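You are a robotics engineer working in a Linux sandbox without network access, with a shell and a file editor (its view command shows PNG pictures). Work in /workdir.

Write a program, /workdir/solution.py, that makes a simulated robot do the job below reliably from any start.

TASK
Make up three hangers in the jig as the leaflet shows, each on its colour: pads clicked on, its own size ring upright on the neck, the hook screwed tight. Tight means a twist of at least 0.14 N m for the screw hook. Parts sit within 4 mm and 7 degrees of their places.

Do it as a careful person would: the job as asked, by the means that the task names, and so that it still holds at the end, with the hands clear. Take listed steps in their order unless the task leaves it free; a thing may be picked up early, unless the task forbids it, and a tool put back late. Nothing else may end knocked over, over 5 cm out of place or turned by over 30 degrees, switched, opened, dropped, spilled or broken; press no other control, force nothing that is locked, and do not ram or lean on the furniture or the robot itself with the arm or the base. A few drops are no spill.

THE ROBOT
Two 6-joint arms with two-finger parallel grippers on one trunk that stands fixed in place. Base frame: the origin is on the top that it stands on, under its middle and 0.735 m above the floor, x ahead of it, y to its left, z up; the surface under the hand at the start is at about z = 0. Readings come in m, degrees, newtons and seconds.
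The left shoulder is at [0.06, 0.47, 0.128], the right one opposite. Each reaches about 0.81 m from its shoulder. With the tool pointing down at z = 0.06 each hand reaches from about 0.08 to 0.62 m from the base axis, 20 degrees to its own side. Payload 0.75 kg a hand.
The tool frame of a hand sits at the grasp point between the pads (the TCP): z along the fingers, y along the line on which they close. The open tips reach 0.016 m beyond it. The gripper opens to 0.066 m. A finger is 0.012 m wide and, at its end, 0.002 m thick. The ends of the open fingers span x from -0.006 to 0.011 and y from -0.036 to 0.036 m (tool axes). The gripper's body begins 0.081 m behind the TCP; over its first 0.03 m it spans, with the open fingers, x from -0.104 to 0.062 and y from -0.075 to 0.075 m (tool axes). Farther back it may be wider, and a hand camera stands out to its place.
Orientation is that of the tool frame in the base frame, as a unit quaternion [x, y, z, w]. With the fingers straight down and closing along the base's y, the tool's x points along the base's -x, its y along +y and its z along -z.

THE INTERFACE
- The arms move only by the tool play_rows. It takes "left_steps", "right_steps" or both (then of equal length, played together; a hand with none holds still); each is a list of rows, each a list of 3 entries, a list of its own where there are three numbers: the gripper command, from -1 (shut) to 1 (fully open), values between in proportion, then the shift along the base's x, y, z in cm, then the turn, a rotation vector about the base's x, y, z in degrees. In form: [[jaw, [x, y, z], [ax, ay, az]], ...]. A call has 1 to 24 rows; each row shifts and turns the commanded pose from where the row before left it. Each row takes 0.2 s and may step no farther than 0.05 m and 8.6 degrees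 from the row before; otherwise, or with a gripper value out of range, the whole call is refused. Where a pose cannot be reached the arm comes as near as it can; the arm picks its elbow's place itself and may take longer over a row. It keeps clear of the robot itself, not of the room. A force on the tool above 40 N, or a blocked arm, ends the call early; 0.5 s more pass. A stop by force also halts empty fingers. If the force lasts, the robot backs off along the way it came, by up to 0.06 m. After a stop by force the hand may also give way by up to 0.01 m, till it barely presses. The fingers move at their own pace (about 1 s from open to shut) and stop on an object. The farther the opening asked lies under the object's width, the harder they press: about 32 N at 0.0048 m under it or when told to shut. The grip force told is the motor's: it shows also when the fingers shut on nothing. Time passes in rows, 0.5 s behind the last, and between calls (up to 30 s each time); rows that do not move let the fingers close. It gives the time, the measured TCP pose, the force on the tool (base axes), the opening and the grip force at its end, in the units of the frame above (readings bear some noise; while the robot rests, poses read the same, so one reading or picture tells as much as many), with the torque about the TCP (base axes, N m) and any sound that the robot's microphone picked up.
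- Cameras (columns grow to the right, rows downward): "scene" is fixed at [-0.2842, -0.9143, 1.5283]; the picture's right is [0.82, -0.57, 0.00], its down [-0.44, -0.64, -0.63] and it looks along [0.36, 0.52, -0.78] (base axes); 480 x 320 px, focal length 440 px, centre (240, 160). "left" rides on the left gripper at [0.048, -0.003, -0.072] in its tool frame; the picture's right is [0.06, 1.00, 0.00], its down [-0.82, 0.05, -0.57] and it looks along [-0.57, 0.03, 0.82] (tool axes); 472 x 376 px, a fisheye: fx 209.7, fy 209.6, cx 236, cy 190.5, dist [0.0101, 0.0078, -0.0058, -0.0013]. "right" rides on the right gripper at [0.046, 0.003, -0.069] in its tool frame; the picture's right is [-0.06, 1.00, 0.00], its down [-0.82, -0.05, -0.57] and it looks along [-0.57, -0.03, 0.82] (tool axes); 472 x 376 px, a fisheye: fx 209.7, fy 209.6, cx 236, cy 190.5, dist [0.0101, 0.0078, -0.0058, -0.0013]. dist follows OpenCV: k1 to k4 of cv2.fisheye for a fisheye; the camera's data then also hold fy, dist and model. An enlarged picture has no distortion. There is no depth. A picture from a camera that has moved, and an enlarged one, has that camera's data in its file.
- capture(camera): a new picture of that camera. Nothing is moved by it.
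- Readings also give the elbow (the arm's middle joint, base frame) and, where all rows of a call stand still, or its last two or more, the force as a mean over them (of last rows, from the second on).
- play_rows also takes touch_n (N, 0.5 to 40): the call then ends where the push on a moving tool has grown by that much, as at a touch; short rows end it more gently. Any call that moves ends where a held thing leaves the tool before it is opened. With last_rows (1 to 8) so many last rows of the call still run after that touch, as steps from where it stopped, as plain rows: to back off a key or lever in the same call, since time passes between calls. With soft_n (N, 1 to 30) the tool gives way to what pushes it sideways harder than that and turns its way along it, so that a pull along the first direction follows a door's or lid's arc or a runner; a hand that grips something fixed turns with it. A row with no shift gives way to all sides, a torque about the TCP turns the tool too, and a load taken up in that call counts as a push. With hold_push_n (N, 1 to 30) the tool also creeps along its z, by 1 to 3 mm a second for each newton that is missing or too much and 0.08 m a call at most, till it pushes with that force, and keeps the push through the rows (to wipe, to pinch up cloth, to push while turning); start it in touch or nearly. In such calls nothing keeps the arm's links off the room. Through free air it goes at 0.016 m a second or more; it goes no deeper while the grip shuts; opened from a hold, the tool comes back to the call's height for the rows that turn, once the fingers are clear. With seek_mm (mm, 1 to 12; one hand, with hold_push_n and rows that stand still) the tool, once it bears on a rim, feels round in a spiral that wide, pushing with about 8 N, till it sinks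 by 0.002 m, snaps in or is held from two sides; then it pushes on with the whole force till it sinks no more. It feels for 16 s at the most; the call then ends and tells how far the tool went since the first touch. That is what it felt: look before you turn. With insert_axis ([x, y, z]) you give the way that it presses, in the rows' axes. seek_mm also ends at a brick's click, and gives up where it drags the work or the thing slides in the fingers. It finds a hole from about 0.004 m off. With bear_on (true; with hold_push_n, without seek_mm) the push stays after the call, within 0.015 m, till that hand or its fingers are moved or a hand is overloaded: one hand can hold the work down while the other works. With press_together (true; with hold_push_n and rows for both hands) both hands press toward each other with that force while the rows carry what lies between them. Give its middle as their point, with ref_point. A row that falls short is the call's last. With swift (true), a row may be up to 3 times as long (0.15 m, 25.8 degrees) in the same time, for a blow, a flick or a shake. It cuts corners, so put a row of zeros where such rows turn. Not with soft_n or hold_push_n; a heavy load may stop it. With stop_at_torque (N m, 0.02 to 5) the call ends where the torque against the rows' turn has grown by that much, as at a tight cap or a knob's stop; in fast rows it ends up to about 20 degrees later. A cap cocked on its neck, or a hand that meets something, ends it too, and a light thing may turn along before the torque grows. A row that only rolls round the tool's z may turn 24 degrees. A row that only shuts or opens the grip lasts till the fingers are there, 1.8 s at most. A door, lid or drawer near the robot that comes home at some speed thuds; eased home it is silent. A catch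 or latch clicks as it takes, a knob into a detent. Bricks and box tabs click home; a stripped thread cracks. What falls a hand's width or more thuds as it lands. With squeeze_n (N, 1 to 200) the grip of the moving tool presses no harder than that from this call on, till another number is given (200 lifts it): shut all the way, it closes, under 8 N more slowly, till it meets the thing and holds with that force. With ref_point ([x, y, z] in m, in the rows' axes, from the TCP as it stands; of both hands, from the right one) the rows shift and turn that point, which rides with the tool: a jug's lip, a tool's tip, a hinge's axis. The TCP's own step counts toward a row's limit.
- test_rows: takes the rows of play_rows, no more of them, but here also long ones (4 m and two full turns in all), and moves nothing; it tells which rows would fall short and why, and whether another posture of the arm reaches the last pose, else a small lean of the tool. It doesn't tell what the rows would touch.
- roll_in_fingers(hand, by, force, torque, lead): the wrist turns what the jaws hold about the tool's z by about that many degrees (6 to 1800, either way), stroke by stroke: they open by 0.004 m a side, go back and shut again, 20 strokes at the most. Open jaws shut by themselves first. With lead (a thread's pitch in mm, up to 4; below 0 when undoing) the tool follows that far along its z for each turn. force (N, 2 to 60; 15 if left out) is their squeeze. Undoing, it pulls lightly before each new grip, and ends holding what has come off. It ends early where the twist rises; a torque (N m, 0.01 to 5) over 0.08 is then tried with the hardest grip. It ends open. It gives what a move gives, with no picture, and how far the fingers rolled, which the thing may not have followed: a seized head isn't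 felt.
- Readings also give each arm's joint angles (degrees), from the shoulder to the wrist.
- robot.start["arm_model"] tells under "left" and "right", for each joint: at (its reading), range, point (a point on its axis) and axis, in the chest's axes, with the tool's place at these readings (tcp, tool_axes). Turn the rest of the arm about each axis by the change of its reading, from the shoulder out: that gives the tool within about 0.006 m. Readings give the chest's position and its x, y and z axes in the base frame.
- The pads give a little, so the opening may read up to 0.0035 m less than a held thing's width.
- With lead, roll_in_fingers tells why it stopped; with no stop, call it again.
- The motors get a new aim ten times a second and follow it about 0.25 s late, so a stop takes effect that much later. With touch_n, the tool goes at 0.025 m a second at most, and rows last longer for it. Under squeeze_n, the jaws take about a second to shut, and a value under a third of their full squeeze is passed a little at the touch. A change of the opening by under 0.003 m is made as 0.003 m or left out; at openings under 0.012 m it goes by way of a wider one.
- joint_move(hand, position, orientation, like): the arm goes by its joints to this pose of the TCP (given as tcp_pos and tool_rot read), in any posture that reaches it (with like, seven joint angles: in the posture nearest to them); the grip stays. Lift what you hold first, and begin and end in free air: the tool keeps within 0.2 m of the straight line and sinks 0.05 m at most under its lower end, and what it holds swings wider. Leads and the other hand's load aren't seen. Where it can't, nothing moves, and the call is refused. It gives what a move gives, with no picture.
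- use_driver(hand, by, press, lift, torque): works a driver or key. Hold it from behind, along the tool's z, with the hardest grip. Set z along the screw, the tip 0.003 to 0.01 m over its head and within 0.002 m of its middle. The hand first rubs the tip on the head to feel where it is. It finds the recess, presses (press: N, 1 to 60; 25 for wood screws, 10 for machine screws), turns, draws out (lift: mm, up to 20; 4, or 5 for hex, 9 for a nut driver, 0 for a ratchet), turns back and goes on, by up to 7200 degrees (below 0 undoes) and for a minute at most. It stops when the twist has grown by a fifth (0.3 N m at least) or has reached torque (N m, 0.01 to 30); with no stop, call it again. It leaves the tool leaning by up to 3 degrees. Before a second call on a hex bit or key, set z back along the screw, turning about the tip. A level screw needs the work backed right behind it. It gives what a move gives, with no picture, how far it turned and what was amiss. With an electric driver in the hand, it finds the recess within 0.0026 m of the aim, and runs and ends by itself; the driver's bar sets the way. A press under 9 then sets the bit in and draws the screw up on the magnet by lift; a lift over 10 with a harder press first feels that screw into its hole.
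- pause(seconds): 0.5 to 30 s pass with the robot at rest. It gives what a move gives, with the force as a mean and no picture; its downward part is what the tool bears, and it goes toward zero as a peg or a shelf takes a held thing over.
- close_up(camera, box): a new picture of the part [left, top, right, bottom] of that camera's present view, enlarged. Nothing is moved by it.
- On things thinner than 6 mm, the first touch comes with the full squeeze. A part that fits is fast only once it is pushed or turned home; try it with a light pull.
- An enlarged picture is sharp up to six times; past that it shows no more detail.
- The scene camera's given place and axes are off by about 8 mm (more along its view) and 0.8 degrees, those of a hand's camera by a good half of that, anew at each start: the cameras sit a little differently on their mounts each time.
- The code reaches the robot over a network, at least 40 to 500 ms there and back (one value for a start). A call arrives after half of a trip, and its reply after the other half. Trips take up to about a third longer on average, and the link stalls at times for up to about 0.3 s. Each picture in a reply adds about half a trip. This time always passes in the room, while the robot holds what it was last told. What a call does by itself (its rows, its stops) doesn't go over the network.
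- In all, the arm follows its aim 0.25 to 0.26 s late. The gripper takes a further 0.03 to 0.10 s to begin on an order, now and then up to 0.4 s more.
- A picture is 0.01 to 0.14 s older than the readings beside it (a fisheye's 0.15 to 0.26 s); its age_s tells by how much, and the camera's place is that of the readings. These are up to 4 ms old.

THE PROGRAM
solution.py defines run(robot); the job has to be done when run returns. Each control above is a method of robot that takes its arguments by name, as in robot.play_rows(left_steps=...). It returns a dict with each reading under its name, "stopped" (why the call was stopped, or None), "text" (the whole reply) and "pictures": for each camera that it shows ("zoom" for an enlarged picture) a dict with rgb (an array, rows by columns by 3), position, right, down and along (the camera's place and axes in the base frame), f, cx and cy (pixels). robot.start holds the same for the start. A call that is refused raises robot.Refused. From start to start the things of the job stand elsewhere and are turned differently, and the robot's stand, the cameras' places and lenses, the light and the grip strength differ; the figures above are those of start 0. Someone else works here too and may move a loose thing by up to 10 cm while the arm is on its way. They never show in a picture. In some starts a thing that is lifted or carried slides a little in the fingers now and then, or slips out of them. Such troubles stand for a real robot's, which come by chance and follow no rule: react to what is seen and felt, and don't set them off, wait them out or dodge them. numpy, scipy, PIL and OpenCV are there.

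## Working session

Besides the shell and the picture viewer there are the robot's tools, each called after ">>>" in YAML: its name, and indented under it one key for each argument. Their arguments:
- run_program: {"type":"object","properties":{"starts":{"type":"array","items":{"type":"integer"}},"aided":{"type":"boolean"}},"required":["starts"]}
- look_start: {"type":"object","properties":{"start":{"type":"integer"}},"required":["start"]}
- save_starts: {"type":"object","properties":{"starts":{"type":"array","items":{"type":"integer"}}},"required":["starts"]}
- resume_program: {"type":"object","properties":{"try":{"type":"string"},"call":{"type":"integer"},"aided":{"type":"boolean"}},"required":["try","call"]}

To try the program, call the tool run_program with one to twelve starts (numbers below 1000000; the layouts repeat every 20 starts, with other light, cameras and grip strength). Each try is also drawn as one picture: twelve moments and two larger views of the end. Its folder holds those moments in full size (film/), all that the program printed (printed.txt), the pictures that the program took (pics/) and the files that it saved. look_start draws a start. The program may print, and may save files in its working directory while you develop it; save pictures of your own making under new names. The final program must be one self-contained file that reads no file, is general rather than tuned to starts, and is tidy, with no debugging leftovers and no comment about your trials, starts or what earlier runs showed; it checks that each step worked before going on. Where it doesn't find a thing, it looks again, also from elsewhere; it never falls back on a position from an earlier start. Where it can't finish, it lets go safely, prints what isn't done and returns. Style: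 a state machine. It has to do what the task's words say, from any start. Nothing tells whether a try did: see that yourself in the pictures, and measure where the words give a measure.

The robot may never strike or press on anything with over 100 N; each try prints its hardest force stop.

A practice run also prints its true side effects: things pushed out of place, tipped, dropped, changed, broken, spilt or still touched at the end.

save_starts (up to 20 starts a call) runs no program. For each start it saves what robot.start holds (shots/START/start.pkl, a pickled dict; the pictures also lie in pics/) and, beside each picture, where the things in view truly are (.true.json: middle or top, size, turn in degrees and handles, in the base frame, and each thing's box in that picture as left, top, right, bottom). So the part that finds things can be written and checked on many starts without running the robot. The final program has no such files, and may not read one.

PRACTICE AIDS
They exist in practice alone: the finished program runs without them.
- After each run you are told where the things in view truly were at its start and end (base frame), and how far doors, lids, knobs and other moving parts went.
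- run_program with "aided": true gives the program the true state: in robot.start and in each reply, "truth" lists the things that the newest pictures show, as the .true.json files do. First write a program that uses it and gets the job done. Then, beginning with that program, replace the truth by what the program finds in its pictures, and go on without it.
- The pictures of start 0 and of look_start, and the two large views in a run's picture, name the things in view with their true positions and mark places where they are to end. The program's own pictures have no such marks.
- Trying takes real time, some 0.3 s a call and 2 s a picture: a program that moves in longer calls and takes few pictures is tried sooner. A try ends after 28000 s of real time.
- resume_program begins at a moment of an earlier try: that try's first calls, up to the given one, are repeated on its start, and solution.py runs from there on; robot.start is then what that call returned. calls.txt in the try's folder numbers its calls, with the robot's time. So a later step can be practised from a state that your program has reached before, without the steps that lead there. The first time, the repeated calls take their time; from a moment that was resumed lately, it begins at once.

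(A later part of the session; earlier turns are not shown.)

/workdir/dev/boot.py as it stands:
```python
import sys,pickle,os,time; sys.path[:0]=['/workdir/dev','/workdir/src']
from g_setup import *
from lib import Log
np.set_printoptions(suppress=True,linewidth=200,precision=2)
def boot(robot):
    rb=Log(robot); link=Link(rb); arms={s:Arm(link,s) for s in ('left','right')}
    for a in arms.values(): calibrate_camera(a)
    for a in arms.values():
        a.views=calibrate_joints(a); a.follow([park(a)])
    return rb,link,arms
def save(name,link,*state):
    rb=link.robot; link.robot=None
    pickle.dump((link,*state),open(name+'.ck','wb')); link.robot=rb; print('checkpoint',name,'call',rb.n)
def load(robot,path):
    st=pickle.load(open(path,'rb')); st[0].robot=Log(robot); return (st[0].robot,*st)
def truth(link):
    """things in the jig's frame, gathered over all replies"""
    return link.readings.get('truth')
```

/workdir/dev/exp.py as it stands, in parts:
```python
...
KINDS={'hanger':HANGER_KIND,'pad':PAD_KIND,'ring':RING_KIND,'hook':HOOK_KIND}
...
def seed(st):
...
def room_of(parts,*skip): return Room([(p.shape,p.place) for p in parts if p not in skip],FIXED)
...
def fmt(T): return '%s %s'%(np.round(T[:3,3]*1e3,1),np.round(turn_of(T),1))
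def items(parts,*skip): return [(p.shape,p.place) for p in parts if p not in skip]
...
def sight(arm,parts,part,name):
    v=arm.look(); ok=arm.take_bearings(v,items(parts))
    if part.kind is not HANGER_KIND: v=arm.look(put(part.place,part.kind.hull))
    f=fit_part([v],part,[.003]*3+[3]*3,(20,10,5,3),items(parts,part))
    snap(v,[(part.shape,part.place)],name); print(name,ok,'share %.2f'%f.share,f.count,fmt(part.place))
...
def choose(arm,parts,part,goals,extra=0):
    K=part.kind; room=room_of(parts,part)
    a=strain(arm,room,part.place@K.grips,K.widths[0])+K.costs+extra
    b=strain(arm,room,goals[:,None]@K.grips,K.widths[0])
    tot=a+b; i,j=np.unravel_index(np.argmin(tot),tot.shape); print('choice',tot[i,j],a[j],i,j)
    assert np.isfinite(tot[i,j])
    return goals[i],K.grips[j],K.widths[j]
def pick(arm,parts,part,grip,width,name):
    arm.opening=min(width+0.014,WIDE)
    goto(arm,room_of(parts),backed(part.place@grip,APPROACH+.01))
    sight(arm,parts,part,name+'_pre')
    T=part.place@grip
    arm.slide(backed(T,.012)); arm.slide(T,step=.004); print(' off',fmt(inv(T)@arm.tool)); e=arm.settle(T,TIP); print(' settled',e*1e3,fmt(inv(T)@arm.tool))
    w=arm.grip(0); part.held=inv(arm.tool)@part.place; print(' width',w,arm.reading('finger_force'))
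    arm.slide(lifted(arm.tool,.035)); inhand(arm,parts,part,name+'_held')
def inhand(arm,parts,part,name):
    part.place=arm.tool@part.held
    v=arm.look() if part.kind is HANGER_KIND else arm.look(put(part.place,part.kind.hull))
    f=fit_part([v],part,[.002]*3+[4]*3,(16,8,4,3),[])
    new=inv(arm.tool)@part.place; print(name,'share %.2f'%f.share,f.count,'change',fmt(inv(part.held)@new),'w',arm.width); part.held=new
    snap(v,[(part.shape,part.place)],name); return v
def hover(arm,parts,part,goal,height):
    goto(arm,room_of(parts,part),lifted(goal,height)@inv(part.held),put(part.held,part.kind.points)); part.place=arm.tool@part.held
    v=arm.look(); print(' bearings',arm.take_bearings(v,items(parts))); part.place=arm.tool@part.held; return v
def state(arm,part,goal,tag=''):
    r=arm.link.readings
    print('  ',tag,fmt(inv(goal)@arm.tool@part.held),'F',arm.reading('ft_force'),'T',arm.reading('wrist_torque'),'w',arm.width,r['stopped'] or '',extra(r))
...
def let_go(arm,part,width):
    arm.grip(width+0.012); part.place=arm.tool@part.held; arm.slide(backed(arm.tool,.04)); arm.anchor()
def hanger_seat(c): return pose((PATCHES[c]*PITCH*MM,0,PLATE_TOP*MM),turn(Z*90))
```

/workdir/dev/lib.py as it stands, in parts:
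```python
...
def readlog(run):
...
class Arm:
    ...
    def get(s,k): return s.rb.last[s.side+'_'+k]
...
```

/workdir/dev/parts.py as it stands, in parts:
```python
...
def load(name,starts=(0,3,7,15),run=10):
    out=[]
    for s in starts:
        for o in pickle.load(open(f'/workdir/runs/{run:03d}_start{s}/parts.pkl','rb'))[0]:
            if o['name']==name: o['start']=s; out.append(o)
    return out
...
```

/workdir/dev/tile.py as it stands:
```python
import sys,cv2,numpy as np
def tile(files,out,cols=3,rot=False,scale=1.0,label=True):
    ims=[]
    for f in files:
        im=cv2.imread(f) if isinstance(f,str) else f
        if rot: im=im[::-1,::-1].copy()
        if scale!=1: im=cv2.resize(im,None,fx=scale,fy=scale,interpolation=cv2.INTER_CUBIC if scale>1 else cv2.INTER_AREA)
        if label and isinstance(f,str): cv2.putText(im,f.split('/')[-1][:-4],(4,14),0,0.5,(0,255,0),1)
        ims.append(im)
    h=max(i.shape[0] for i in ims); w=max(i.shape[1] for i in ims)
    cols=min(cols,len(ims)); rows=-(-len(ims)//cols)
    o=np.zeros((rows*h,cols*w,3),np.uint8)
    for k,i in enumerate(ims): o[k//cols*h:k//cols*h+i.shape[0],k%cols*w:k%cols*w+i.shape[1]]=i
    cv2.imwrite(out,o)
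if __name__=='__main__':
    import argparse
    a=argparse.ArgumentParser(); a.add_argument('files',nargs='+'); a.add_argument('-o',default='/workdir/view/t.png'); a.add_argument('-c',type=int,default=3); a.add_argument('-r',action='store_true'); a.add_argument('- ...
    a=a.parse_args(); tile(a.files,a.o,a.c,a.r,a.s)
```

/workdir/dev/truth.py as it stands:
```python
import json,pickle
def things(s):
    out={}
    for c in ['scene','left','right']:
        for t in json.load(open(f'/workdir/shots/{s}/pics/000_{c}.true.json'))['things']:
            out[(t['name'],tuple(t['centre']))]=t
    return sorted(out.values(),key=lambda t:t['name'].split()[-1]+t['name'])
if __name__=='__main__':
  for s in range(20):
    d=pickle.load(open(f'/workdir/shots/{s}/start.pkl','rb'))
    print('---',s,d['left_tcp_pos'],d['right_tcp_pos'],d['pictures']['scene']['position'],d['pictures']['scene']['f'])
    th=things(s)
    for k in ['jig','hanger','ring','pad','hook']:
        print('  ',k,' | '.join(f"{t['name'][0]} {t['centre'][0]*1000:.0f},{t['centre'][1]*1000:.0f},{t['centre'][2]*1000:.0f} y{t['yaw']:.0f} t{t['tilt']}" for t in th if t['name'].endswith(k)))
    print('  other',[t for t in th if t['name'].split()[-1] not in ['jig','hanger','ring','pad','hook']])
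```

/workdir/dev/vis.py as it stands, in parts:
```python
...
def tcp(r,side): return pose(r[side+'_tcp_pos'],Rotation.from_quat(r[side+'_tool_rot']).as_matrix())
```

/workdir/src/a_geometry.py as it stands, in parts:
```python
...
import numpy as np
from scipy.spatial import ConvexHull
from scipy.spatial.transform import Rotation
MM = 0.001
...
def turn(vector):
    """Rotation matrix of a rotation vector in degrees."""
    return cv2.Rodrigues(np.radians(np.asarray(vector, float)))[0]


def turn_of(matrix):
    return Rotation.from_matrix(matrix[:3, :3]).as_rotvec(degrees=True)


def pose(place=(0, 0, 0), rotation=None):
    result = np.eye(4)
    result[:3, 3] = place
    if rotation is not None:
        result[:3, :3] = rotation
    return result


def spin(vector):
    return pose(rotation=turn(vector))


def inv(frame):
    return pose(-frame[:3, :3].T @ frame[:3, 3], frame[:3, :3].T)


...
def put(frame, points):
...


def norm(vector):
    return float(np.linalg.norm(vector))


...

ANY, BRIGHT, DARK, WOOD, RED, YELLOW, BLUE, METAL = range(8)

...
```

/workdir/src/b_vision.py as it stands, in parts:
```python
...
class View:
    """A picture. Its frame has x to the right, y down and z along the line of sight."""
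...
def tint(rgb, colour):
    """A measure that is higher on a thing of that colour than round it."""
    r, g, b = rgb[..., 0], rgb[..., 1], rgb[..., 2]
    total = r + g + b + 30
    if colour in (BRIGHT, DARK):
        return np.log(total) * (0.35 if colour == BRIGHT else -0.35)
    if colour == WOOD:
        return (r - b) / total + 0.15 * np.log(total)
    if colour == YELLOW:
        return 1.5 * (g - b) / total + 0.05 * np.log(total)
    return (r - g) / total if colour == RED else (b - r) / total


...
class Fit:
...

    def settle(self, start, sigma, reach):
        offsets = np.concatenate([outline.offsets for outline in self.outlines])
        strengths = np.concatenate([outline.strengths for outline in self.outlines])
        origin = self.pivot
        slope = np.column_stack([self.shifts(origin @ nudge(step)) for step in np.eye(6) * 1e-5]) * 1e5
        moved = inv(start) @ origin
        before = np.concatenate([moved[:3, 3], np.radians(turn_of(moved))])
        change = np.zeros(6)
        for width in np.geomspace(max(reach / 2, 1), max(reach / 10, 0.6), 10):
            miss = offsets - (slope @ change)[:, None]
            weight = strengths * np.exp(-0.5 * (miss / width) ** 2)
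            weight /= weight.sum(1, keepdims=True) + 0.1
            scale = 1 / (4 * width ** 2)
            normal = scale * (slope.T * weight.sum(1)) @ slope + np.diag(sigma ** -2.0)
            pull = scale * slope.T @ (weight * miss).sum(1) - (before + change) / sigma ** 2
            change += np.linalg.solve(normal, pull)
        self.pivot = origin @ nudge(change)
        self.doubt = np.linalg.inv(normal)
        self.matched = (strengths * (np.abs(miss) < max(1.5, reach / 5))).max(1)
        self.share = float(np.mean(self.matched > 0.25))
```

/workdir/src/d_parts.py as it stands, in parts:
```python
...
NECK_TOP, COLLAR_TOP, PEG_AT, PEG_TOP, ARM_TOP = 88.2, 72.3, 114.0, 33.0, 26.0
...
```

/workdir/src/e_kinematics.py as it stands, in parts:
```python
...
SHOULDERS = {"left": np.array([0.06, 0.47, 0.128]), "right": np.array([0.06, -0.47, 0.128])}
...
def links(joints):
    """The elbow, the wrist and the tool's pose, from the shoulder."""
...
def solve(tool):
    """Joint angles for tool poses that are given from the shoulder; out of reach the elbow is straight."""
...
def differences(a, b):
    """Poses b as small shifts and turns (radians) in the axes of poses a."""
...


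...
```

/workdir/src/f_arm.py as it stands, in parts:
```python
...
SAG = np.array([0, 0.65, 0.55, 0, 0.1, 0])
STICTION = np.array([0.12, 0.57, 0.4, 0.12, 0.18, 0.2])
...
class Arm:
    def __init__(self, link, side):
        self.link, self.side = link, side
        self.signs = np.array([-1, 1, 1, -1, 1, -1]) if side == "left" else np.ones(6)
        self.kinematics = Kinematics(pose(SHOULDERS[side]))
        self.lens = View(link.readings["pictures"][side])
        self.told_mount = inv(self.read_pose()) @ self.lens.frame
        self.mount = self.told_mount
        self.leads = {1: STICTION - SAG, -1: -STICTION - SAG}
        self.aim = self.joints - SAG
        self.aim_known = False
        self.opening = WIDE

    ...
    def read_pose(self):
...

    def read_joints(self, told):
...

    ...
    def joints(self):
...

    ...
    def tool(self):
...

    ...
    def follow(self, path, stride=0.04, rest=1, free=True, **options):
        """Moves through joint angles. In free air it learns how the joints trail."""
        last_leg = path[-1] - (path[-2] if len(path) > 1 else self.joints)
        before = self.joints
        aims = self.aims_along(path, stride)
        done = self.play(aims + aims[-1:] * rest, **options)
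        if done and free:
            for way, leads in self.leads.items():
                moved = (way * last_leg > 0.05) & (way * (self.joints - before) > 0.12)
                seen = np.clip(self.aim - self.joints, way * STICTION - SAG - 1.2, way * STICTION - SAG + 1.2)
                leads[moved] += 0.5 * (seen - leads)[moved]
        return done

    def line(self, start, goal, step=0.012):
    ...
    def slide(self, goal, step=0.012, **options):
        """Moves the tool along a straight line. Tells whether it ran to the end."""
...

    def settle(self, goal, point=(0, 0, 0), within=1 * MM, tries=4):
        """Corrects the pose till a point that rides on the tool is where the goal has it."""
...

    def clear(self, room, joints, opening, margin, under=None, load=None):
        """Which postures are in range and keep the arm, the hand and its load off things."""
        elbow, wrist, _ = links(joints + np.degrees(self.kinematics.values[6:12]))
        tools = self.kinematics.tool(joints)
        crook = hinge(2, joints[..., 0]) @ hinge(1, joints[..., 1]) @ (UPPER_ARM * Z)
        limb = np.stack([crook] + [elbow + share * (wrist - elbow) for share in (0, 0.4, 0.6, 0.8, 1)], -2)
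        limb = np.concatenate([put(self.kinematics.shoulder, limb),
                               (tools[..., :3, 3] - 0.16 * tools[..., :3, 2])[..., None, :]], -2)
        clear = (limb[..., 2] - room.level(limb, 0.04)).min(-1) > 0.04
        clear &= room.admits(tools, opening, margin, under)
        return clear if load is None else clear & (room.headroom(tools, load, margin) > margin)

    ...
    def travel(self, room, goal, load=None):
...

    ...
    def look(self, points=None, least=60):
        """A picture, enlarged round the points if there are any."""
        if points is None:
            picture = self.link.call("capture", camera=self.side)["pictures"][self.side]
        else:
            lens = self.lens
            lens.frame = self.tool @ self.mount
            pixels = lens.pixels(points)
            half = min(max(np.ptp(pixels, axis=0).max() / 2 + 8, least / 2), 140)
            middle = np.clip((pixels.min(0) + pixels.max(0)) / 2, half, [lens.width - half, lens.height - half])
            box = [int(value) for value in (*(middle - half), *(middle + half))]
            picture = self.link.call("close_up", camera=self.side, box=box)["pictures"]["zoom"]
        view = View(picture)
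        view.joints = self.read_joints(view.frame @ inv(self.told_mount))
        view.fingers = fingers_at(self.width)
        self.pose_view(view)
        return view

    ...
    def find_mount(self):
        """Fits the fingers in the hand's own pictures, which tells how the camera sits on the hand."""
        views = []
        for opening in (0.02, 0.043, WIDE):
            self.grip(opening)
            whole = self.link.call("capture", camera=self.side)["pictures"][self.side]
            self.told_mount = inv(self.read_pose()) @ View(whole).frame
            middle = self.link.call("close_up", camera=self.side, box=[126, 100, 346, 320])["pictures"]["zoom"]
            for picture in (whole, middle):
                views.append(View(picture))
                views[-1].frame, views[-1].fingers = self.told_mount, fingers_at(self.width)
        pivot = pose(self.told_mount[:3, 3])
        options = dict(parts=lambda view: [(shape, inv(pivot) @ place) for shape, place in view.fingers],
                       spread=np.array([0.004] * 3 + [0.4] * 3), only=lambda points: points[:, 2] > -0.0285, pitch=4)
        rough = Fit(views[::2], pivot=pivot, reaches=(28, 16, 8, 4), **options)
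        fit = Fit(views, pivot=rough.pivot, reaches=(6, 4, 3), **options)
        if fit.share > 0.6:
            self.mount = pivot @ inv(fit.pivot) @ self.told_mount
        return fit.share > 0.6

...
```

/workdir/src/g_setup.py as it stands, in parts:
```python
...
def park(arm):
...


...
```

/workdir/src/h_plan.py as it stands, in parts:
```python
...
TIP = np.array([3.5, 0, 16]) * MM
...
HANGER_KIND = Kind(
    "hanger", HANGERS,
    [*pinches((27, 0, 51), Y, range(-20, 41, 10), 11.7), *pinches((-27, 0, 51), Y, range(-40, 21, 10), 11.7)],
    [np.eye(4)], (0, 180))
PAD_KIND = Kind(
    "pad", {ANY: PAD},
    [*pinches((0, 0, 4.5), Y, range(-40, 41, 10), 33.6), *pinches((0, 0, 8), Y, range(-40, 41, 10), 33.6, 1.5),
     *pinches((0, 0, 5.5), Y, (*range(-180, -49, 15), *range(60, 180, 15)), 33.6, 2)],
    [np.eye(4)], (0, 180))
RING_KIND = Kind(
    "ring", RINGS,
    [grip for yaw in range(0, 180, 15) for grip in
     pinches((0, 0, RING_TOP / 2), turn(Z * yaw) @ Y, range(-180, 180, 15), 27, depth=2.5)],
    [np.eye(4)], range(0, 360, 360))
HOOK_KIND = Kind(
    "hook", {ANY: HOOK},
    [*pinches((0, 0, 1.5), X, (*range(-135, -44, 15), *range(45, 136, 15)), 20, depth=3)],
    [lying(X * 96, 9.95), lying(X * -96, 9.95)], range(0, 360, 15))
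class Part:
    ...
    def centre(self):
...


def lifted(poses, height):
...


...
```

View /workdir/view/t.png

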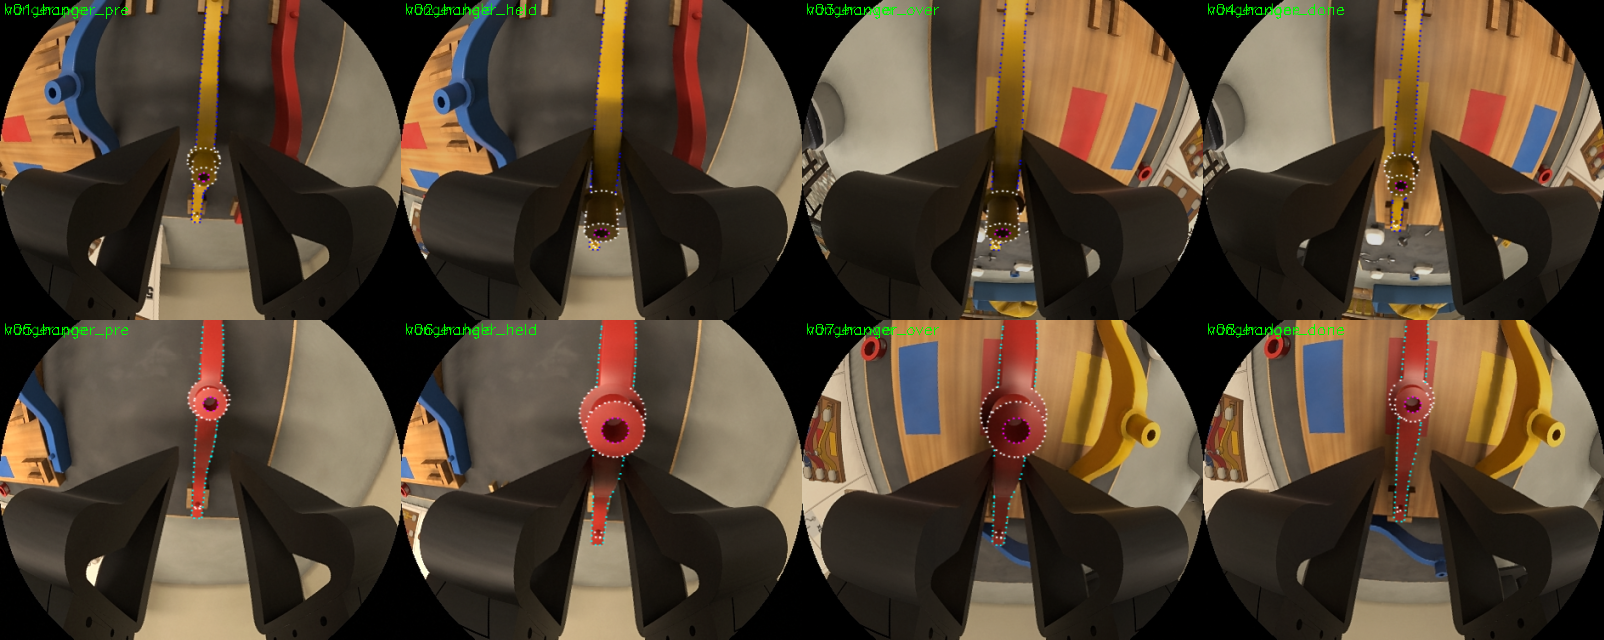

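```bash
cd /workdir/dev && cat > t21.py <<'E'
from vis import *
from f_arm import *
for run in ((10,15),(10,0)):
  l=readlog(run)
  for side in ('left','right'):
    last=l[0][2]; rows=[]
    for i,(name,kw,r,tag,_) in enumerate(l):
        if 'time' in r: last=r
        if name=='capture' and kw['camera']==side:
            v=View(r['pictures'][side]); T=tcp(last,side); q=joints(side,last)
            F=pose(SHOULDERS[side])@links(q)[2]
            rows.append((T,v.frame,F,q))
    T,C,F,Q=map(np.array,zip(*rows))
    # camera = T@mount + base offset
    A=np.concatenate([T[:,:3,:3],np.tile(np.eye(3),(len(T),1,1))],2).reshape(-1,6); b=(C[:,:3,3]-T[:,:3,3]).ravel()
    for cols in (3,6):
        x=np.linalg.lstsq(A[:,:cols],b,rcond=None)[0]; res=(b-A[:,:cols]@x).reshape(-1,3)*1e3
        print(run,side,len(T),cols,x*1e3,'rms',res.std(0))
    print('  tcp-fk',((T-F)[:,:3,3]*1e3).mean(0),((T-F)[:,:3,3]*1e3).std(0),'rot',np.std([turn_of(inv(a)@c) -turn_of(inv(T[0])@C[0]) for a,c in zip(T,C)],0))
    if run==(10,15) and side=='right':
        for t,f,r in zip(T,F,res): print(t[:3,3],(t-f)[:3,3]*1e3,r)
E
python3 t21.py
```

```text
(10, 15) left 20 3 [ 47.57  -2.96 -71.9 ] rms [0.2  0.31 0.13]
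(10, 15) left 20 6 [ 47.57  -2.8  -71.44  -0.86   0.13   0.37] rms [0.15 0.16 0.13]
  tcp-fk [ 0.04  0.02 -0.01] [0.22 0.18 0.25] rot [0.07 0.06 0.06]
(10, 15) right 38 3 [ 47.82   2.87 -70.94] rms [0.21 0.31 0.2 ]
(10, 15) right 38 6 [ 47.57   2.86 -71.49   0.08  -0.15  -0.7 ] rms [0.16 0.13 0.17]
  tcp-fk [-0.04  0.04  0.05] [0.2  0.24 0.27] rot [0.08 0.07 0.04]
[ 0.38 -0.4   0.31] [-0.05  0.02  0.29] [0.08 0.21 0.09]
[ 0.38 -0.4   0.31] [ 0.16 -0.44  0.31] [0.01 0.01 0.24]
[ 0.38 -0.4   0.31] [0.04 0.11 0.31] [0.11 0.01 0.24]
[ 0.29 -0.09  0.25] [-0.13  0.36  0.03] [-0.17 -0.18  0.01]
[ 0.34 -0.1   0.21] [-0.02 -0.24  0.  ] [-0.05  0.03  0.1 ]
[ 0.36 -0.2   0.21] [ 0.2  -0.2   0.13] [0.1  0.05 0.12]
[ 0.3  -0.02  0.21] [-0.02  0.2  -0.19] [ 0.06 -0.33  0.13]
[ 0.24 -0.12  0.21] [ 0.23 -0.01  0.44] [-0.27 -0.06 -0.04]
[ 0.37 -0.13  0.21] [ 0.18 -0.32 -0.62] [-0.01  0.06 -0.06]
[ 0.38 -0.05  0.23] [-0.14  0.19 -0.33] [-0.3   0.11  0.39]
[ 0.26 -0.31  0.06] [-0.21 -0.11 -0.08] [-0.04 -0.1  -0.22]
[ 0.27 -0.35  0.06] [-0.1  -0.23  0.01] [ 0.08  0.1  -0.07]
[ 0.29 -0.32  0.06] [-0.07  0.14  0.01] [-0.02 -0.32  0.13]
[ 0.23 -0.31  0.06] [0.05 0.22 0.26] [0.08 0.11 0.08]
[ 0.29 -0.31  0.06] [-0.07 -0.01  0.07] [-0.27  0.07 -0.05]
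[ 0.49 -0.33  0.09] [0.17 0.1  0.52] [-0.04  0.09 -0.11]
[ 0.46 -0.26  0.08] [0.03 0.51 0.31] [0.16 0.02 0.13]
[ 0.45 -0.3   0.09] [0.02 0.36 0.19] [0.04 0.13 0.04]
[ 0.51 -0.34  0.09] [-0.04 -0.4   0.29] [-0.04 -0.11 -0.18]
[ 0.47 -0.33  0.09] [-0.41  0.18 -0.76] [ 0.47 -0.1   0.19]
[ 0.24 -0.24  0.06] [-0.01  0.01 -0.17] [ 0.08 -0.17  0.26]
[ 0.3  -0.22  0.06] [-0.05 -0.2   0.11] [-0.21  0.02 -0.19]
[ 0.22 -0.21  0.05] [0.12 0.29 0.33] [ 0.09 -0.01 -0.25]
[ 0.26 -0.19  0.06] [ 0.21 -0.34  0.18] [0.09 0.09 0.04]
[ 0.23 -0.24  0.06] [-0.04  0.2  -0.17] [ 0.04  0.02 -0.28]
[ 0.2  -0.3   0.07] [-0.04 -0.05 -0.21] [-0.02 -0.07 -0.14]
[ 0.18 -0.25  0.04] [-0.02 -0.35  0.18] [-0.12  0.13  0.1 ]
[ 0.16 -0.29  0.05] [ 0.23 -0.15 -0.21] [-0.19  0.02  0.08]
[ 0.22 -0.25  0.06] [-0.39  0.05  0.07] [-0.06 -0.02 -0.16]
[ 0.21 -0.29  0.07] [-0.37  0.14  0.08] [ 0.36 -0.25 -0.05]
[ 0.34 -0.45  0.05] [-0.37  0.27 -0.21] [ 0.18 -0.15 -0.23]
[ 0.36 -0.43  0.05] [0.13 0.08 0.44] [-0.28 -0.13 -0.45]
[ 0.39 -0.46  0.05] [-0.02 -0.1   0.11] [-0.09  0.03 -0.12]
[ 0.53 -0.24  0.06] [-0.49  0.04  0.13] [0.21 0.17 0.13]
[ 0.52 -0.25  0.05] [0.37 0.09 0.35] [-0.1   0.15  0.12]
[ 0.53 -0.25  0.05] [0.06 0.37 0.13] [-0.07  0.22 -0.09]
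[ 0.53 -0.25  0.06] [-0.31  0.24 -0.11] [ 0.06  0.   -0.01]
[ 0.53 -0.25  0.06] [-0.39  0.41 -0.17] [0.02 0.12 0.08]
(10, 0) left 22 3 [ 47.41  -3.05 -71.77] rms [0.2  0.23 0.14]
(10, 0) left 22 6 [ 47.55  -2.8  -71.59   0.09  -0.65   0.21] rms [0.13 0.12 0.12]
  tcp-fk [0.06 0.01 0.06] [0.18 0.21 0.22] rot [0.08 0.09 0.06]
(10, 0) right 41 3 [ 45.97   2.7  -68.66] rms [0.25 0.23 0.17]
(10, 0) right 41 6 [ 45.77   2.72 -69.2    0.09   0.07  -0.64] rms [0.14 0.17 0.16]
  tcp-fk [ 0.05  0.01 -0.02] [0.25 0.28 0.31] rot [0.08 0.08 0.06]
```

```bash
cd /workdir && python3 - <<'E'
s=open('src/f_arm.py').read()
s=s.replace("""        self.told_mount = inv(self.read_pose()) @ self.lens.frame
        self.mount = self.told_mount
""","""        self.mount = inv(self.read_pose()) @ self.lens.frame
""")
s=s.replace("view.joints = self.read_joints(view.frame @ inv(self.told_mount))","view.joints = self.joints")
s=s.replace("""            self.told_mount = inv(self.read_pose()) @ View(whole).frame
""","")
s=s.replace("self.told_mount","self.mount")
open('src/f_arm.py','w').write(s)
E
grep -n "mount" src/f_arm.py
cat >> dev/exp.py <<'E'
def keep(name,link,arms,parts): save(name,link,arms,[(p.kind.name,p.colour,p.place,getattr(p,'held',None)) for p in parts])
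def restore(robot,path,n):
    rb,link,arms,ps=load(robot,'/workdir/runs/'+path+'.ck'); rb.n=n; parts=[]
    for k,c,pl,h in ps: parts.append(Part(KINDS[k],c,pl)); parts[-1].held=h
    return rb,link,arms,parts
def near(parts,K,x,y): return min([p for p in parts if p.kind is K],key=lambda p:norm(p.centre[:2]-np.array([x,y])*MM))
def of(parts,K,c): return [p for p in parts if p.kind is K and p.colour==c][0]
def pad_seat(h,end):
    T=h.place@pose((PEG_AT*MM,0,(ARM_TOP-CHANNEL_TOP)*MM))
    return T if T[1,3]*end>0 else h.place@pose((-PEG_AT*MM,0,(ARM_TOP-CHANNEL_TOP)*MM))
def do_hanger(L,parts,c):
    h=of(parts,HANGER_KIND,c)
    goal,grip,w=choose(L,parts,h,hanger_seat(c)@h.kind.twins)
    pick(L,parts,h,grip,w,'hanger')
    hover(L,parts,h,goal,.03); inhand(L,parts,h,'hanger_over')
    T=goal@inv(h.held)
    L.slide(lifted(T,.016)); L.settle(lifted(T,.016),TIP); state(L,h,goal,'over')
    L.slide(lifted(T,-.003),step=.004,free=False); state(L,h,goal,'down')
    let_go(L,h,w); h.place=goal; sight(L,parts,h,'hanger_done')
E
cat > solution.py <<'E'
import sys; sys.path.insert(0,'/workdir/dev')
from exp import *
def run(robot):
    rb,link,arms=boot(robot)
    parts=seed(15); L,R=arms['left'],arms['right']; keep('cal',link,arms,parts)
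    for c in (YELLOW,RED,BLUE): do_hanger(L,parts,c)
    L.travel(room_of(parts),park(L))
    keep('hangers',link,arms,parts)
    p=near(parts,PAD_KIND,-5,-356); h=of(parts,HANGER_KIND,YELLOW)
    goal,grip,w=choose(R,parts,p,pad_seat(h,-1)@p.kind.twins)
    pick(R,parts,p,grip,w,'pad')
    v=hover(R,parts,p,goal,.025); inhand(R,parts,p,'pad_over')
    T=goal@inv(p.held)
    R.slide(lifted(T,.012)); R.settle(lifted(T,.012),TIP,within=.0006); state(R,p,goal,'over')
    keep('pad',link,arms,parts)
    for z in (9,6,3,0,-3,-6,-10,-15,-20,-25,-30):
        ok=R.follow([R.kinematics.joints(lifted(T,z*MM))],free=False,rest=2); state(R,p,goal,z)
        if not ok: break
    inhand(R,parts,p,'pad_in'); state(R,p,goal,z)
    R.slide(R.tool,free=False)
    let_go(R,p,w); sight(R,parts,p,'pad_done'); print(fmt(inv(goal)@p.place))
E
```

```text
42:        self.mount = inv(self.read_pose()) @ self.lens.frame
200:            lens.frame = self.tool @ self.mount
215:        view.frame = view.tool @ self.mount
216:        view.screens = [(shape, inv(self.mount) @ place, 1.5 * MM) for shape, place in view.fingers]
218:    def find_mount(self):
227:                views[-1].frame, views[-1].fingers = self.mount, fingers_at(self.width)
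228:        pivot = pose(self.mount[:3, 3])
234:            self.mount = pivot @ inv(fit.pivot) @ self.mount
245:            view.frame = tool @ self.mount
```

>>> run_program:
  starts: [15]

```text
start 15: the program ran to its end; ended at 191 s after 143 calls; force stops 0; side effects: none; picture: runs/012_start15/film.png
truly, at the start (base frame, m): yellow hanger middle [0.37, 0.267, 0.055], turned 0.0 degrees; yellow size ring middle [0.544, -0.257, 0.014], turned -134.0 degrees; red hanger middle [0.37, 0.329, 0.055], turned 0.0 degrees; red size ring middle [0.511, -0.064, 0.019], turned -35.0 degrees; blue hanger middle [0.316, 0.175, 0.055], turned -6.0 degrees; blue size ring middle [0.355, -0.457, 0.008], turned -109.0 degrees; screw hook middle [0.254, -0.324, 0.018], turned -75.0 degrees; shoulder pad middle [0.255, -0.22, 0.022], turned -90.0 degrees; shoulder pad middle [0.211, -0.104, 0.022], turned 104.0 degrees; screw hook middle [0.485, -0.293, 0.056], turned -55.0 degrees; shoulder pad middle [0.195, -0.282, 0.017], turned -123.0 degrees; shoulder pad middle [0.45, -0.374, 0.022], turned 89.0 degrees; screw hook middle [0.322, -0.21, 0.018], turned 146.0 degrees; shoulder pad middle [0.25, -0.417, 0.022], turned 76.0 degrees; shoulder pad middle [0.365, -0.366, 0.022], turned -15.0 degrees; hanger jig middle [0.37, -0.01, 0.027], turned -90.0 degrees
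truly, at the end (base frame, m): yellow hanger middle [0.29, -0.009, 0.075], turned -90.0 degrees; red hanger middle [0.37, -0.01, 0.075], turned 90.0 degrees; red size ring middle [0.511, -0.064, 0.019], turned -35.0 degrees; blue hanger middle [0.451, -0.009, 0.075], turned 90.0 degrees; blue size ring middle [0.355, -0.457, 0.008], turned -109.0 degrees; screw hook middle [0.254, -0.324, 0.018], turned -75.0 degrees; shoulder pad middle [0.255, -0.22, 0.022], turned -90.0 degrees; shoulder pad middle [0.211, -0.104, 0.022], turned 104.0 degrees; screw hook middle [0.485, -0.293, 0.056], turned -55.0 degrees; shoulder pad middle [0.195, -0.282, 0.017], turned -123.0 degrees; shoulder pad middle [0.45, -0.374, 0.022], turned 89.0 degrees; screw hook middle [0.323, -0.21, 0.018], turned 146.0 degrees; shoulder pad middle [0.25, -0.417, 0.022], turned 76.0 degrees; shoulder pad middle [0.29, -0.123, 0.059], turned 90.0 degrees; hanger jig middle [0.37, -0.01, 0.027], turned -90.0 degrees; black work board middle [0.37, -0.01, 0.013], turned -90.0 degrees
54 0 4
hanger_pre True share 0.97 154 [-54.7 185.1  10.3] [-0.2  0.1 -6.3]
 off [ 0.6 -0.5 -1.9] [ 0.3 -0.5  0. ]
 settled 3.4345773299866202 [ 0.4 -0.2 -3.4] [ 0.2 -0.2 -0. ]
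 width 0.0114 27.5
hanger_held share 0.93 166 change [0.7 0.1 0.6] [ 0.4 -0.4 -0.1] w 0.0114
 bearings True
hanger_over share 0.94 163 change [-0.1 -0.1  0.2] [-0.1  0.1  0. ] w 0.0114
   over [ 0.5 -0.5 14. ] [ 0.  -0.3  0. ] F [7.5, -7.4, -0.8] T [0.06, 0.11, -0.03] w 0.0114  []
   down [ 0.9 -0.7 -0.1] [-0.2 -0.1  0.1] F [3.3, -2.9, 4.7] T [0.24, 0.19, -0.1] w 0.0114  []
hanger_done True share 0.89 150 [80.5  0.3 30. ] [-0.1 -0.1 89.9]
checkpoint hangers call 110
choice 0.42323878627438083 0.26363416764019404 1 4
pad_pre True share 0.79 96 [  -4.5 -356.    11.1] [ -1.4  -5.5 -14.8]
 off [ 0.1 -0.2  0.2] [ 0.1  0.2 -0. ]
 settled 0.3879462899967615 [ 0.1 -0.2  0.2] [ 0.1  0.2 -0. ]
 width 0.033 26.6
pad_held share 0.79 84 change [ 0.2 -0.4 -0.3] [ 0.2 -0.8 -0.3] w 0.033
 bearings True
pad_over share 0.54 84 change [0.1 0.1 0.3] [ 0.5 -0.5 -0. ] w 0.033
   over [-0.6 -0.1 10. ] [ 0.1  0.3 -0. ] F [3.8, 5.0, -0.2] T [0.08, -0.16, 0.04] w 0.033  []
checkpoint pad call 126
   9 [-0.2 -0.3  9.8] [-0.   0.1 -0. ] F [2.0, 4.3, -0.6] T [-0.15, 0.08, 0.01] w 0.033  []
   6 [-0.8  0.3  6. ] [-0.1 -0.1 -0. ] F [0.2, 1.6, 1.2] T [-0.01, 0.0, 0.02] w 0.033  []
   3 [-0.1 -1.4  5.4] [-0.  -0.2  0.1] F [-4.2, -6.2, 1.0] T [-0.03, 0.03, 0.05] w 0.033  []
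   0 [ 1.2 -0.9  3.3] [-0.3 -0.6  0.1] F [2.0, 1.4, 8.0] T [-0.02, 0.06, 0.01] w 0.033  []
   -3 [ 1.7 -1.   2.8] [-0.4 -0.8 -0. ] F [0.7, -1.2, 11.9] T [-0.07, 0.16, 0.02] w 0.033  []
   -6 [ 2.3 -1.1  2.2] [-0.4 -0.9 -0. ] F [-0.1, 0.3, 15.0] T [-0.11, 0.16, -0.03] w 0.033  []
   -10 [ 1.9 -0.7  1. ] [-0.6 -0.9 -0. ] F [-0.8, -4.9, 21.5] T [-0.16, 0.25, -0.04] w 0.033  ['heard: snap']
   -15 [ 2.1 -0.8  0.2] [-0.7 -1.2  0. ] F [-4.2, -5.5, 24.9] T [-0.2, 0.25, -0.03] w 0.033  []
   -20 [ 4.1 -1.1 -8.4] [-0.7 -1.3  0. ] F [-1.1, -0.1, 19.0] T [-0.19, 0.15, -0.03] w 0.0321  []
   -25 [  4.7  -0.8 -13.3] [-0.7 -1.4  0. ] F [-3.3, -1.5, 22.2] T [-0.13, 0.17, -0.03] w 0.0306  []
   -30 [  4.8  -0.7 -13.6] [-0.8 -1.5  0. ] F [-4.2, -4.5, 28.7] T [-0.11, 0.28, -0.05] w 0.0304  []
pad_in share 0.24 85 change [ 0.9 -0.8  0. ] [-2.4  2.9  3.7] w 0.0304
   -30 [  5.7  -1.5 -13.5] [-3.3  1.4  3.7] F [-4.2, -4.5, 28.7] T [-0.11, 0.28, -0.05] w 0.0304  []
pad_done True share 0.25 72 [ -76.  -108.4   32.6] [ 0.8 -5.1 88.8]
[  6.1  -4.  -13.5] [-2.7 -3.8 -1.1]
```

```bash
cd /workdir/dev && head -c 1800 ../runs/012_start15/printed.txt; grep checkpoint ../runs/012_start15/printed.txt; python3 tile.py ../runs/012_start15/v09*.png ../runs/012_start15/v1[0-9]*.png -c 5 -s .68
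```

```text
checkpoint cal call 52
choice 0.4358436353762346 0.2078384070864979 1 18
hanger_pre True share 0.98 147 [ -0.6 277.3  11. ] [-0.2  0.4 -0.1]
 off [-0.1  0.6 -0.2] [ 0.1  0.3 -0.1]
 settled 0.5632932816798489 [-0.1  0.6 -0.2] [ 0.1  0.3 -0.1]
 width 0.0114 27.8
hanger_held share 0.93 137 change [0.4 0.2 0.2] [-0.3 -0.4 -0.1] w 0.0114
 bearings True
hanger_over share 0.91 134 change [ 0.7  0.  -0.4] [-0.  -0.1  0. ] w 0.0114
   over [ 0.2  0.2 15.5] [-0.   0.3 -0.1] F [2.4, -5.8, 0.5] T [0.25, 0.02, 0.0] w 0.0114  []
   down [ 0.6  0.2 -0.5] [ 0.2 -0.4 -0.1] F [-3.6, 5.6, 3.8] T [-0.08, -0.13, -0.03] w 0.0114  []
hanger_done True share 0.87 154 [-79.8  -0.5  30.3] [ -0.   -0.1 -90.1]
choice 0.599304582284415 0.18879145884163823 0 2
hanger_pre True share 0.96 134 [ -0.2 339.1  11.1] [-0.3 -0.   0. ]
 off [0.2 0.7 0.3] [-0.  -0.4 -0.1]
 settled 0.8149151266373141 [0.2 0.7 0.3] [-0.  -0.4 -0.1]
 width 0.0114 26.9
hanger_held share 0.93 162 change [ 0.2 -0.  -0.1] [ 0.5 -0.2 -0. ] w 0.0114
 bearings True
hanger_over share 0.94 161 change [ 0.1  0.2 -0.1] [ 0.1 -0.  -0.1] w 0.0114
   over [-1.2 -0.5 17.3] [-0.3  0.3  0. ] F [4.8, -6.5, -1.7] T [0.11, 0.07, -0.01] w 0.0114  []
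   down [-0.5  0.2  2. ] [-0.   0.3 -0.2] F [2.0, -2.9, 11.0] T [0.41, 0.16, -0.02] w 0.0114  []
hanger_done True share 0.90 139 [-0.1  0.3 30.7] [ 0.2 -0.4 89.5]
choice 1.2236384320543183 0.5798161536180854 0 4
hanger_pre True share 0.97 154 [-54.7 185.1  10.3] [-0.2  0.1 -6.3]
 off [ 0.6 -0.5 -1.9] [ 0.3 -0.5  0. ]
 settled 3.4345773299866202 [ 0.4 -0.2 -3.4] [ 0.2 -0.2 -0. ]
 width 0.0114 27.5
hanger_held share 0.93 166 change [0.7 0.1 0.6] [ 0.4 -0.4 -0.1] w 0.0114
 bearings True
hanger_over share 0.94 163 change [-0.1 -0.1  0.2] [-0.1  0.1  0. ] w 0.0114
   over [ 0.5 -0.5 14. ] [ 0.  -0.3  0. ] F [7checkpoint cal call 52
checkpoint hangers call 110
checkpoint pad call 126
```

View /workdir/view/t.png

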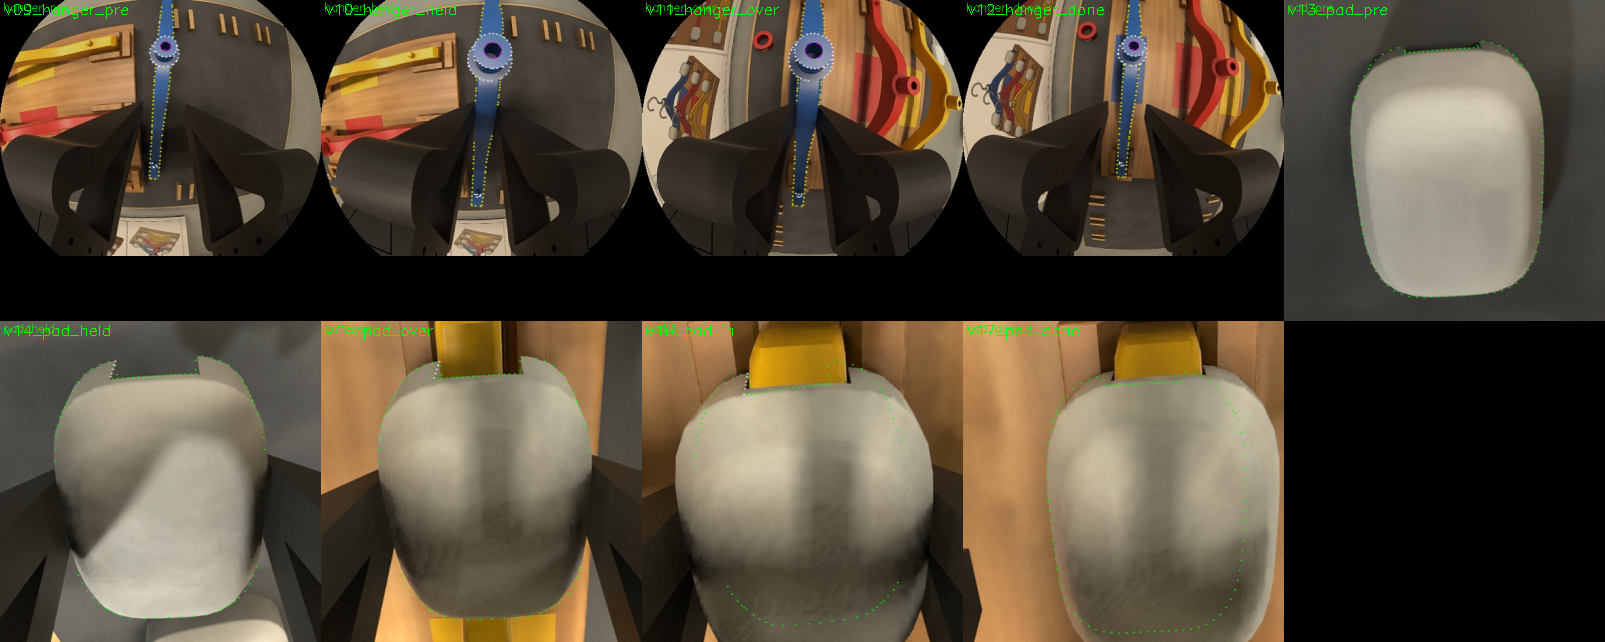

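```bash
cd /workdir/dev && cat > calls.py <<'E'
from vis import *
from f_arm import *
import sys
l=readlog((int(sys.argv[1]),int(sys.argv[2]))); a,b=int(sys.argv[3]),int(sys.argv[4])
for i,(name,kw,r,tag,t) in list(enumerate(l))[a:b]:
    if i==0: continue
    if 'time' not in r: print(i,name,kw); continue
    s='left' if 'left_steps' in kw or kw.get('hand')=='left' else 'right'
    rows=kw.get(s+'_steps',[]); d=np.sum([x[1] for x in rows],0)*10 if rows else ''
    q=solve(pose(-SHOULDERS[s])@tcp(r,s))
    extra=[x for x in r['text'].splitlines() if not x.startswith(('left_','right_','chest','time:','left joints','right joints','stops so far','picture','truth'))]
    print(i,name[:5],r['time'],s[0],len(rows),d,np.array(r[s+'_tcp_pos'])*1e3,q,r[s+'_ft_force'],r[s+'_grip_width'],[e[:200] for e in extra] or '')
E
python3 calls.py 12 15 88 100
```

```text
88 capture {'camera': 'left'}
89 play_ 126.8 l 4 [ -9.25  -3.19 -14.82] [355.1 167.5  92.1] [-39.44  26.49  81.15 -13.38  88.22 -29.57] [6.3, -4.9, -0.3] 0.0264 
90 play_ 128.5 l 6 [ -5.06   1.05 -25.2 ] [350.1 167.7  78.6] [-39.84  26.47  83.86 -13.43  85.31 -29.55] [0.2, 0.6, 1.6] 0.0264 
91 play_ 129.5 l 2 [ 3.37 -1.11  5.62] [350.6 167.5  80.9] [-39.82  26.59  83.25 -13.43  86.05 -29.55] [-1.6, 1.0, 0.8] 0.0264 
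92 play_ 130.5 l 2 [-2.23  2.21 -4.94] [350.2 167.3  79.2] [-39.88  26.68  83.43 -13.42  85.79 -29.32] [-0.2, -0.3, 1.5] 0.0264 
93 play_ 131.5 l 2 [ 0.59  0.94 -0.4 ] [349.7 168.3  77.7] [-39.84  26.61  83.86 -13.39  85.47 -29.67] [-1.4, 0.4, 1.1] 0.0264 
94 play_ 132.5 l 2 [ 2.52 -1.94  4.47] [350.8 167.9  80. ] [-39.73  26.68  83.29 -13.49  86.01 -29.55] [-4.3, 3.4, -1.0] 0.0264 
95 play_ 133.9 l 2 [0. 0. 0.] [351.  167.9  80. ] [-39.72  26.72  83.23 -13.47  86.05 -29.43] [-4.6, 3.3, -0.2] 0.0114 
96 play_ 135.3 l 4 [-0.29  0.26 50.67] [352.1 168.8 117.4] [-39.49  24.26  79.72 -13.51  91.41 -30.19] [1.7, -0.7, -4.3] 0.0114 
97 capture {'camera': 'left'}
98 play_ 140.5 l 22 [  97.34 -144.1     7.52] [450.5  25.5 134.8] [ -43.33   38.81   52.29  -16.84   73.05 -129.66] [1.0, -0.1, 1.0] 0.0114 
99 capture {'camera': 'left'}
```

```bash
cd /workdir && python3 - <<'E'
s=open('src/a_geometry.py').read()
s=s.replace("from scipy.spatial import ConvexHull","from scipy.optimize import lsq_linear\nfrom scipy.spatial import ConvexHull")
s=s.replace("ANY, BRIGHT, DARK, WOOD","ANY, PALE, DARK, WOOD")
open('src/a_geometry.py','w').write(s)
for f in ('src/d_parts.py','dev/vis.py','dev/pm.py'):
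    s=open(f).read(); open(f,'w').write(s.replace('BRIGHT','PALE'))
s=open('src/b_vision.py').read()
s=s.replace("""    if colour in (BRIGHT, DARK):
        return np.log(total) * (0.35 if colour == BRIGHT else -0.35)
""","""    if colour == PALE:
        return 0.3 * np.log(b + 10) - 0.5 * np.abs(r - b) / total
    if colour == DARK:
        return -0.35 * np.log(total)
""")
open('src/b_vision.py','w').write(s)
s=open('src/f_arm.py').read()
a=s.index("        if done and free:\n"); b=s.index("        return done\n")
s=s[:a]+"""        if done and free:
            lead = self.aim - self.joints
            for way, leads in self.leads.items():
                telling = (way * last_leg > 0.05) & ((way * (self.joints - before) > 0.08) | (way * (lead - leads) > 0))
                seen = np.clip(lead, way * STICTION - SAG - 1.2, way * STICTION - SAG + 1.2)
                leads[telling] += ((seen - leads) * [0.8, 0.9, 0.9, 0.4, 0.4, 0.4])[telling]
"""+s[b:]
a=s.index("    def settle("); b=s.index("    def clear(")
s=s[:a]+'''    def creep(self, goal, point, **options):
        """A short move of a point that rides on the tool.

        Turning a big joint back makes it jump, so the tool rather leans a little.
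        """
        joints, there = self.joints, pose(point)
        now = self.kinematics.tool(joints) @ there
        weights = np.array([1, 1, 1, 0.02, 0.02, 0.02]) / MM
        slopes = 100 * (differences(now, self.kinematics.tool(joints + np.eye(6) / 100) @ there) * weights).T
        miss = differences(now, goal @ there) * weights
        rising = self.aim - joints > (self.leads[1] + self.leads[-1]) / 2
        big = np.arange(6) < 3
        onward = lsq_linear(slopes, miss, (np.where(big & rising, 0, -30), np.where(big & ~rising, 0, 30)))
        step = onward.x if onward.cost < 0.3 else lsq_linear(slopes, miss, (-30, 30)).x
        return self.follow([joints + step], **options)

    def settle(self, goal, point, within=1 * MM, tries=4):
        """Corrects the pose till a point that rides on the tool is where the goal has it."""
        for _ in range(tries):
            if norm(put(goal, point) - put(self.tool, point)) < within:
                break
            self.creep(goal, point)
        return norm(put(goal, point) - put(self.tool, point))

'''+s[b:]
open('src/f_arm.py','w').write(s)
E
cat > solution.py <<'E'
import sys; sys.path.insert(0,'/workdir/dev')
from exp import *
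def run(robot):
    rb,link,arms,parts=restore(robot,'012_start15/hangers',110); L,R=arms['left'],arms['right']
    h=of(parts,HANGER_KIND,RED); p=of(parts,RING_KIND,RED)
    goal,grip,w=choose(R,parts,p,h.place@pose(Z*COLLAR_TOP*MM)@np.array([spin(Z*a) for a in range(0,360,15)]))
    pick(R,parts,p,grip,w,'ring')
    v=hover(R,parts,p,goal,.03); v=inhand(R,parts,p,'ring_over')
    T=goal@inv(p.held); pt=p.held[:3,3]
    R.slide(lifted(T,.023)); state(R,p,goal,'over')
    for k in range(4):
        R.creep(lifted(T,.019),pt); state(R,p,goal,'creep')
        print(R.settle(lifted(T,.019),pt,within=.0005)); state(R,p,goal,'settled')
        R.creep(lifted(T,.011),pt,free=False); state(R,p,goal,'in')
        R.slide(lifted(T,.028),free=False); R.slide(lifted(T,.023))
    R.settle(lifted(T,.019),pt,within=.0005); R.creep(lifted(T,.011),pt,free=False); state(R,p,goal,'in')
    R.creep(lifted(T,.001),pt,free=False); state(R,p,goal,'home')
    let_go(R,p,w); sight(R,parts,p,'ring_done'); print(fmt(inv(goal)@p.place))
    p=near(parts,HOOK_KIND,114,-283); p.place=pose((.1154,-.2833,.0247),turn(Z*-55)); h=of(parts,HANGER_KIND,YELLOW)
    goal,grip,w=choose(R,parts,p,h.place@pose(Z*(NECK_TOP+6)*MM)@p.kind.twins)
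    goal=lifted(goal,-.006)
    pick(R,parts,p,grip,w,'hook')
    v=hover(R,parts,p,goal,.025); v=inhand(R,parts,p,'hook_over')
    T=goal@inv(p.held); pt=put(p.held,-Z*.012)
    R.slide(lifted(T,.019)); print(R.settle(lifted(T,.015),pt,within=.0005)); state(R,p,goal,'over')
    keep('hook',link,arms,parts)
    for z in (10,7,4,1,-2):
        R.creep(lifted(T,z*MM),pt,free=False); state(R,p,goal,z)
    inhand(R,parts,p,'hook_in'); state(R,p,goal)
    let_go(R,p,w); sight(R,parts,p,'hook_done'); print(fmt(inv(goal)@p.place))
    keep('stands',link,arms,parts)
E
```

```text
(no output)
```

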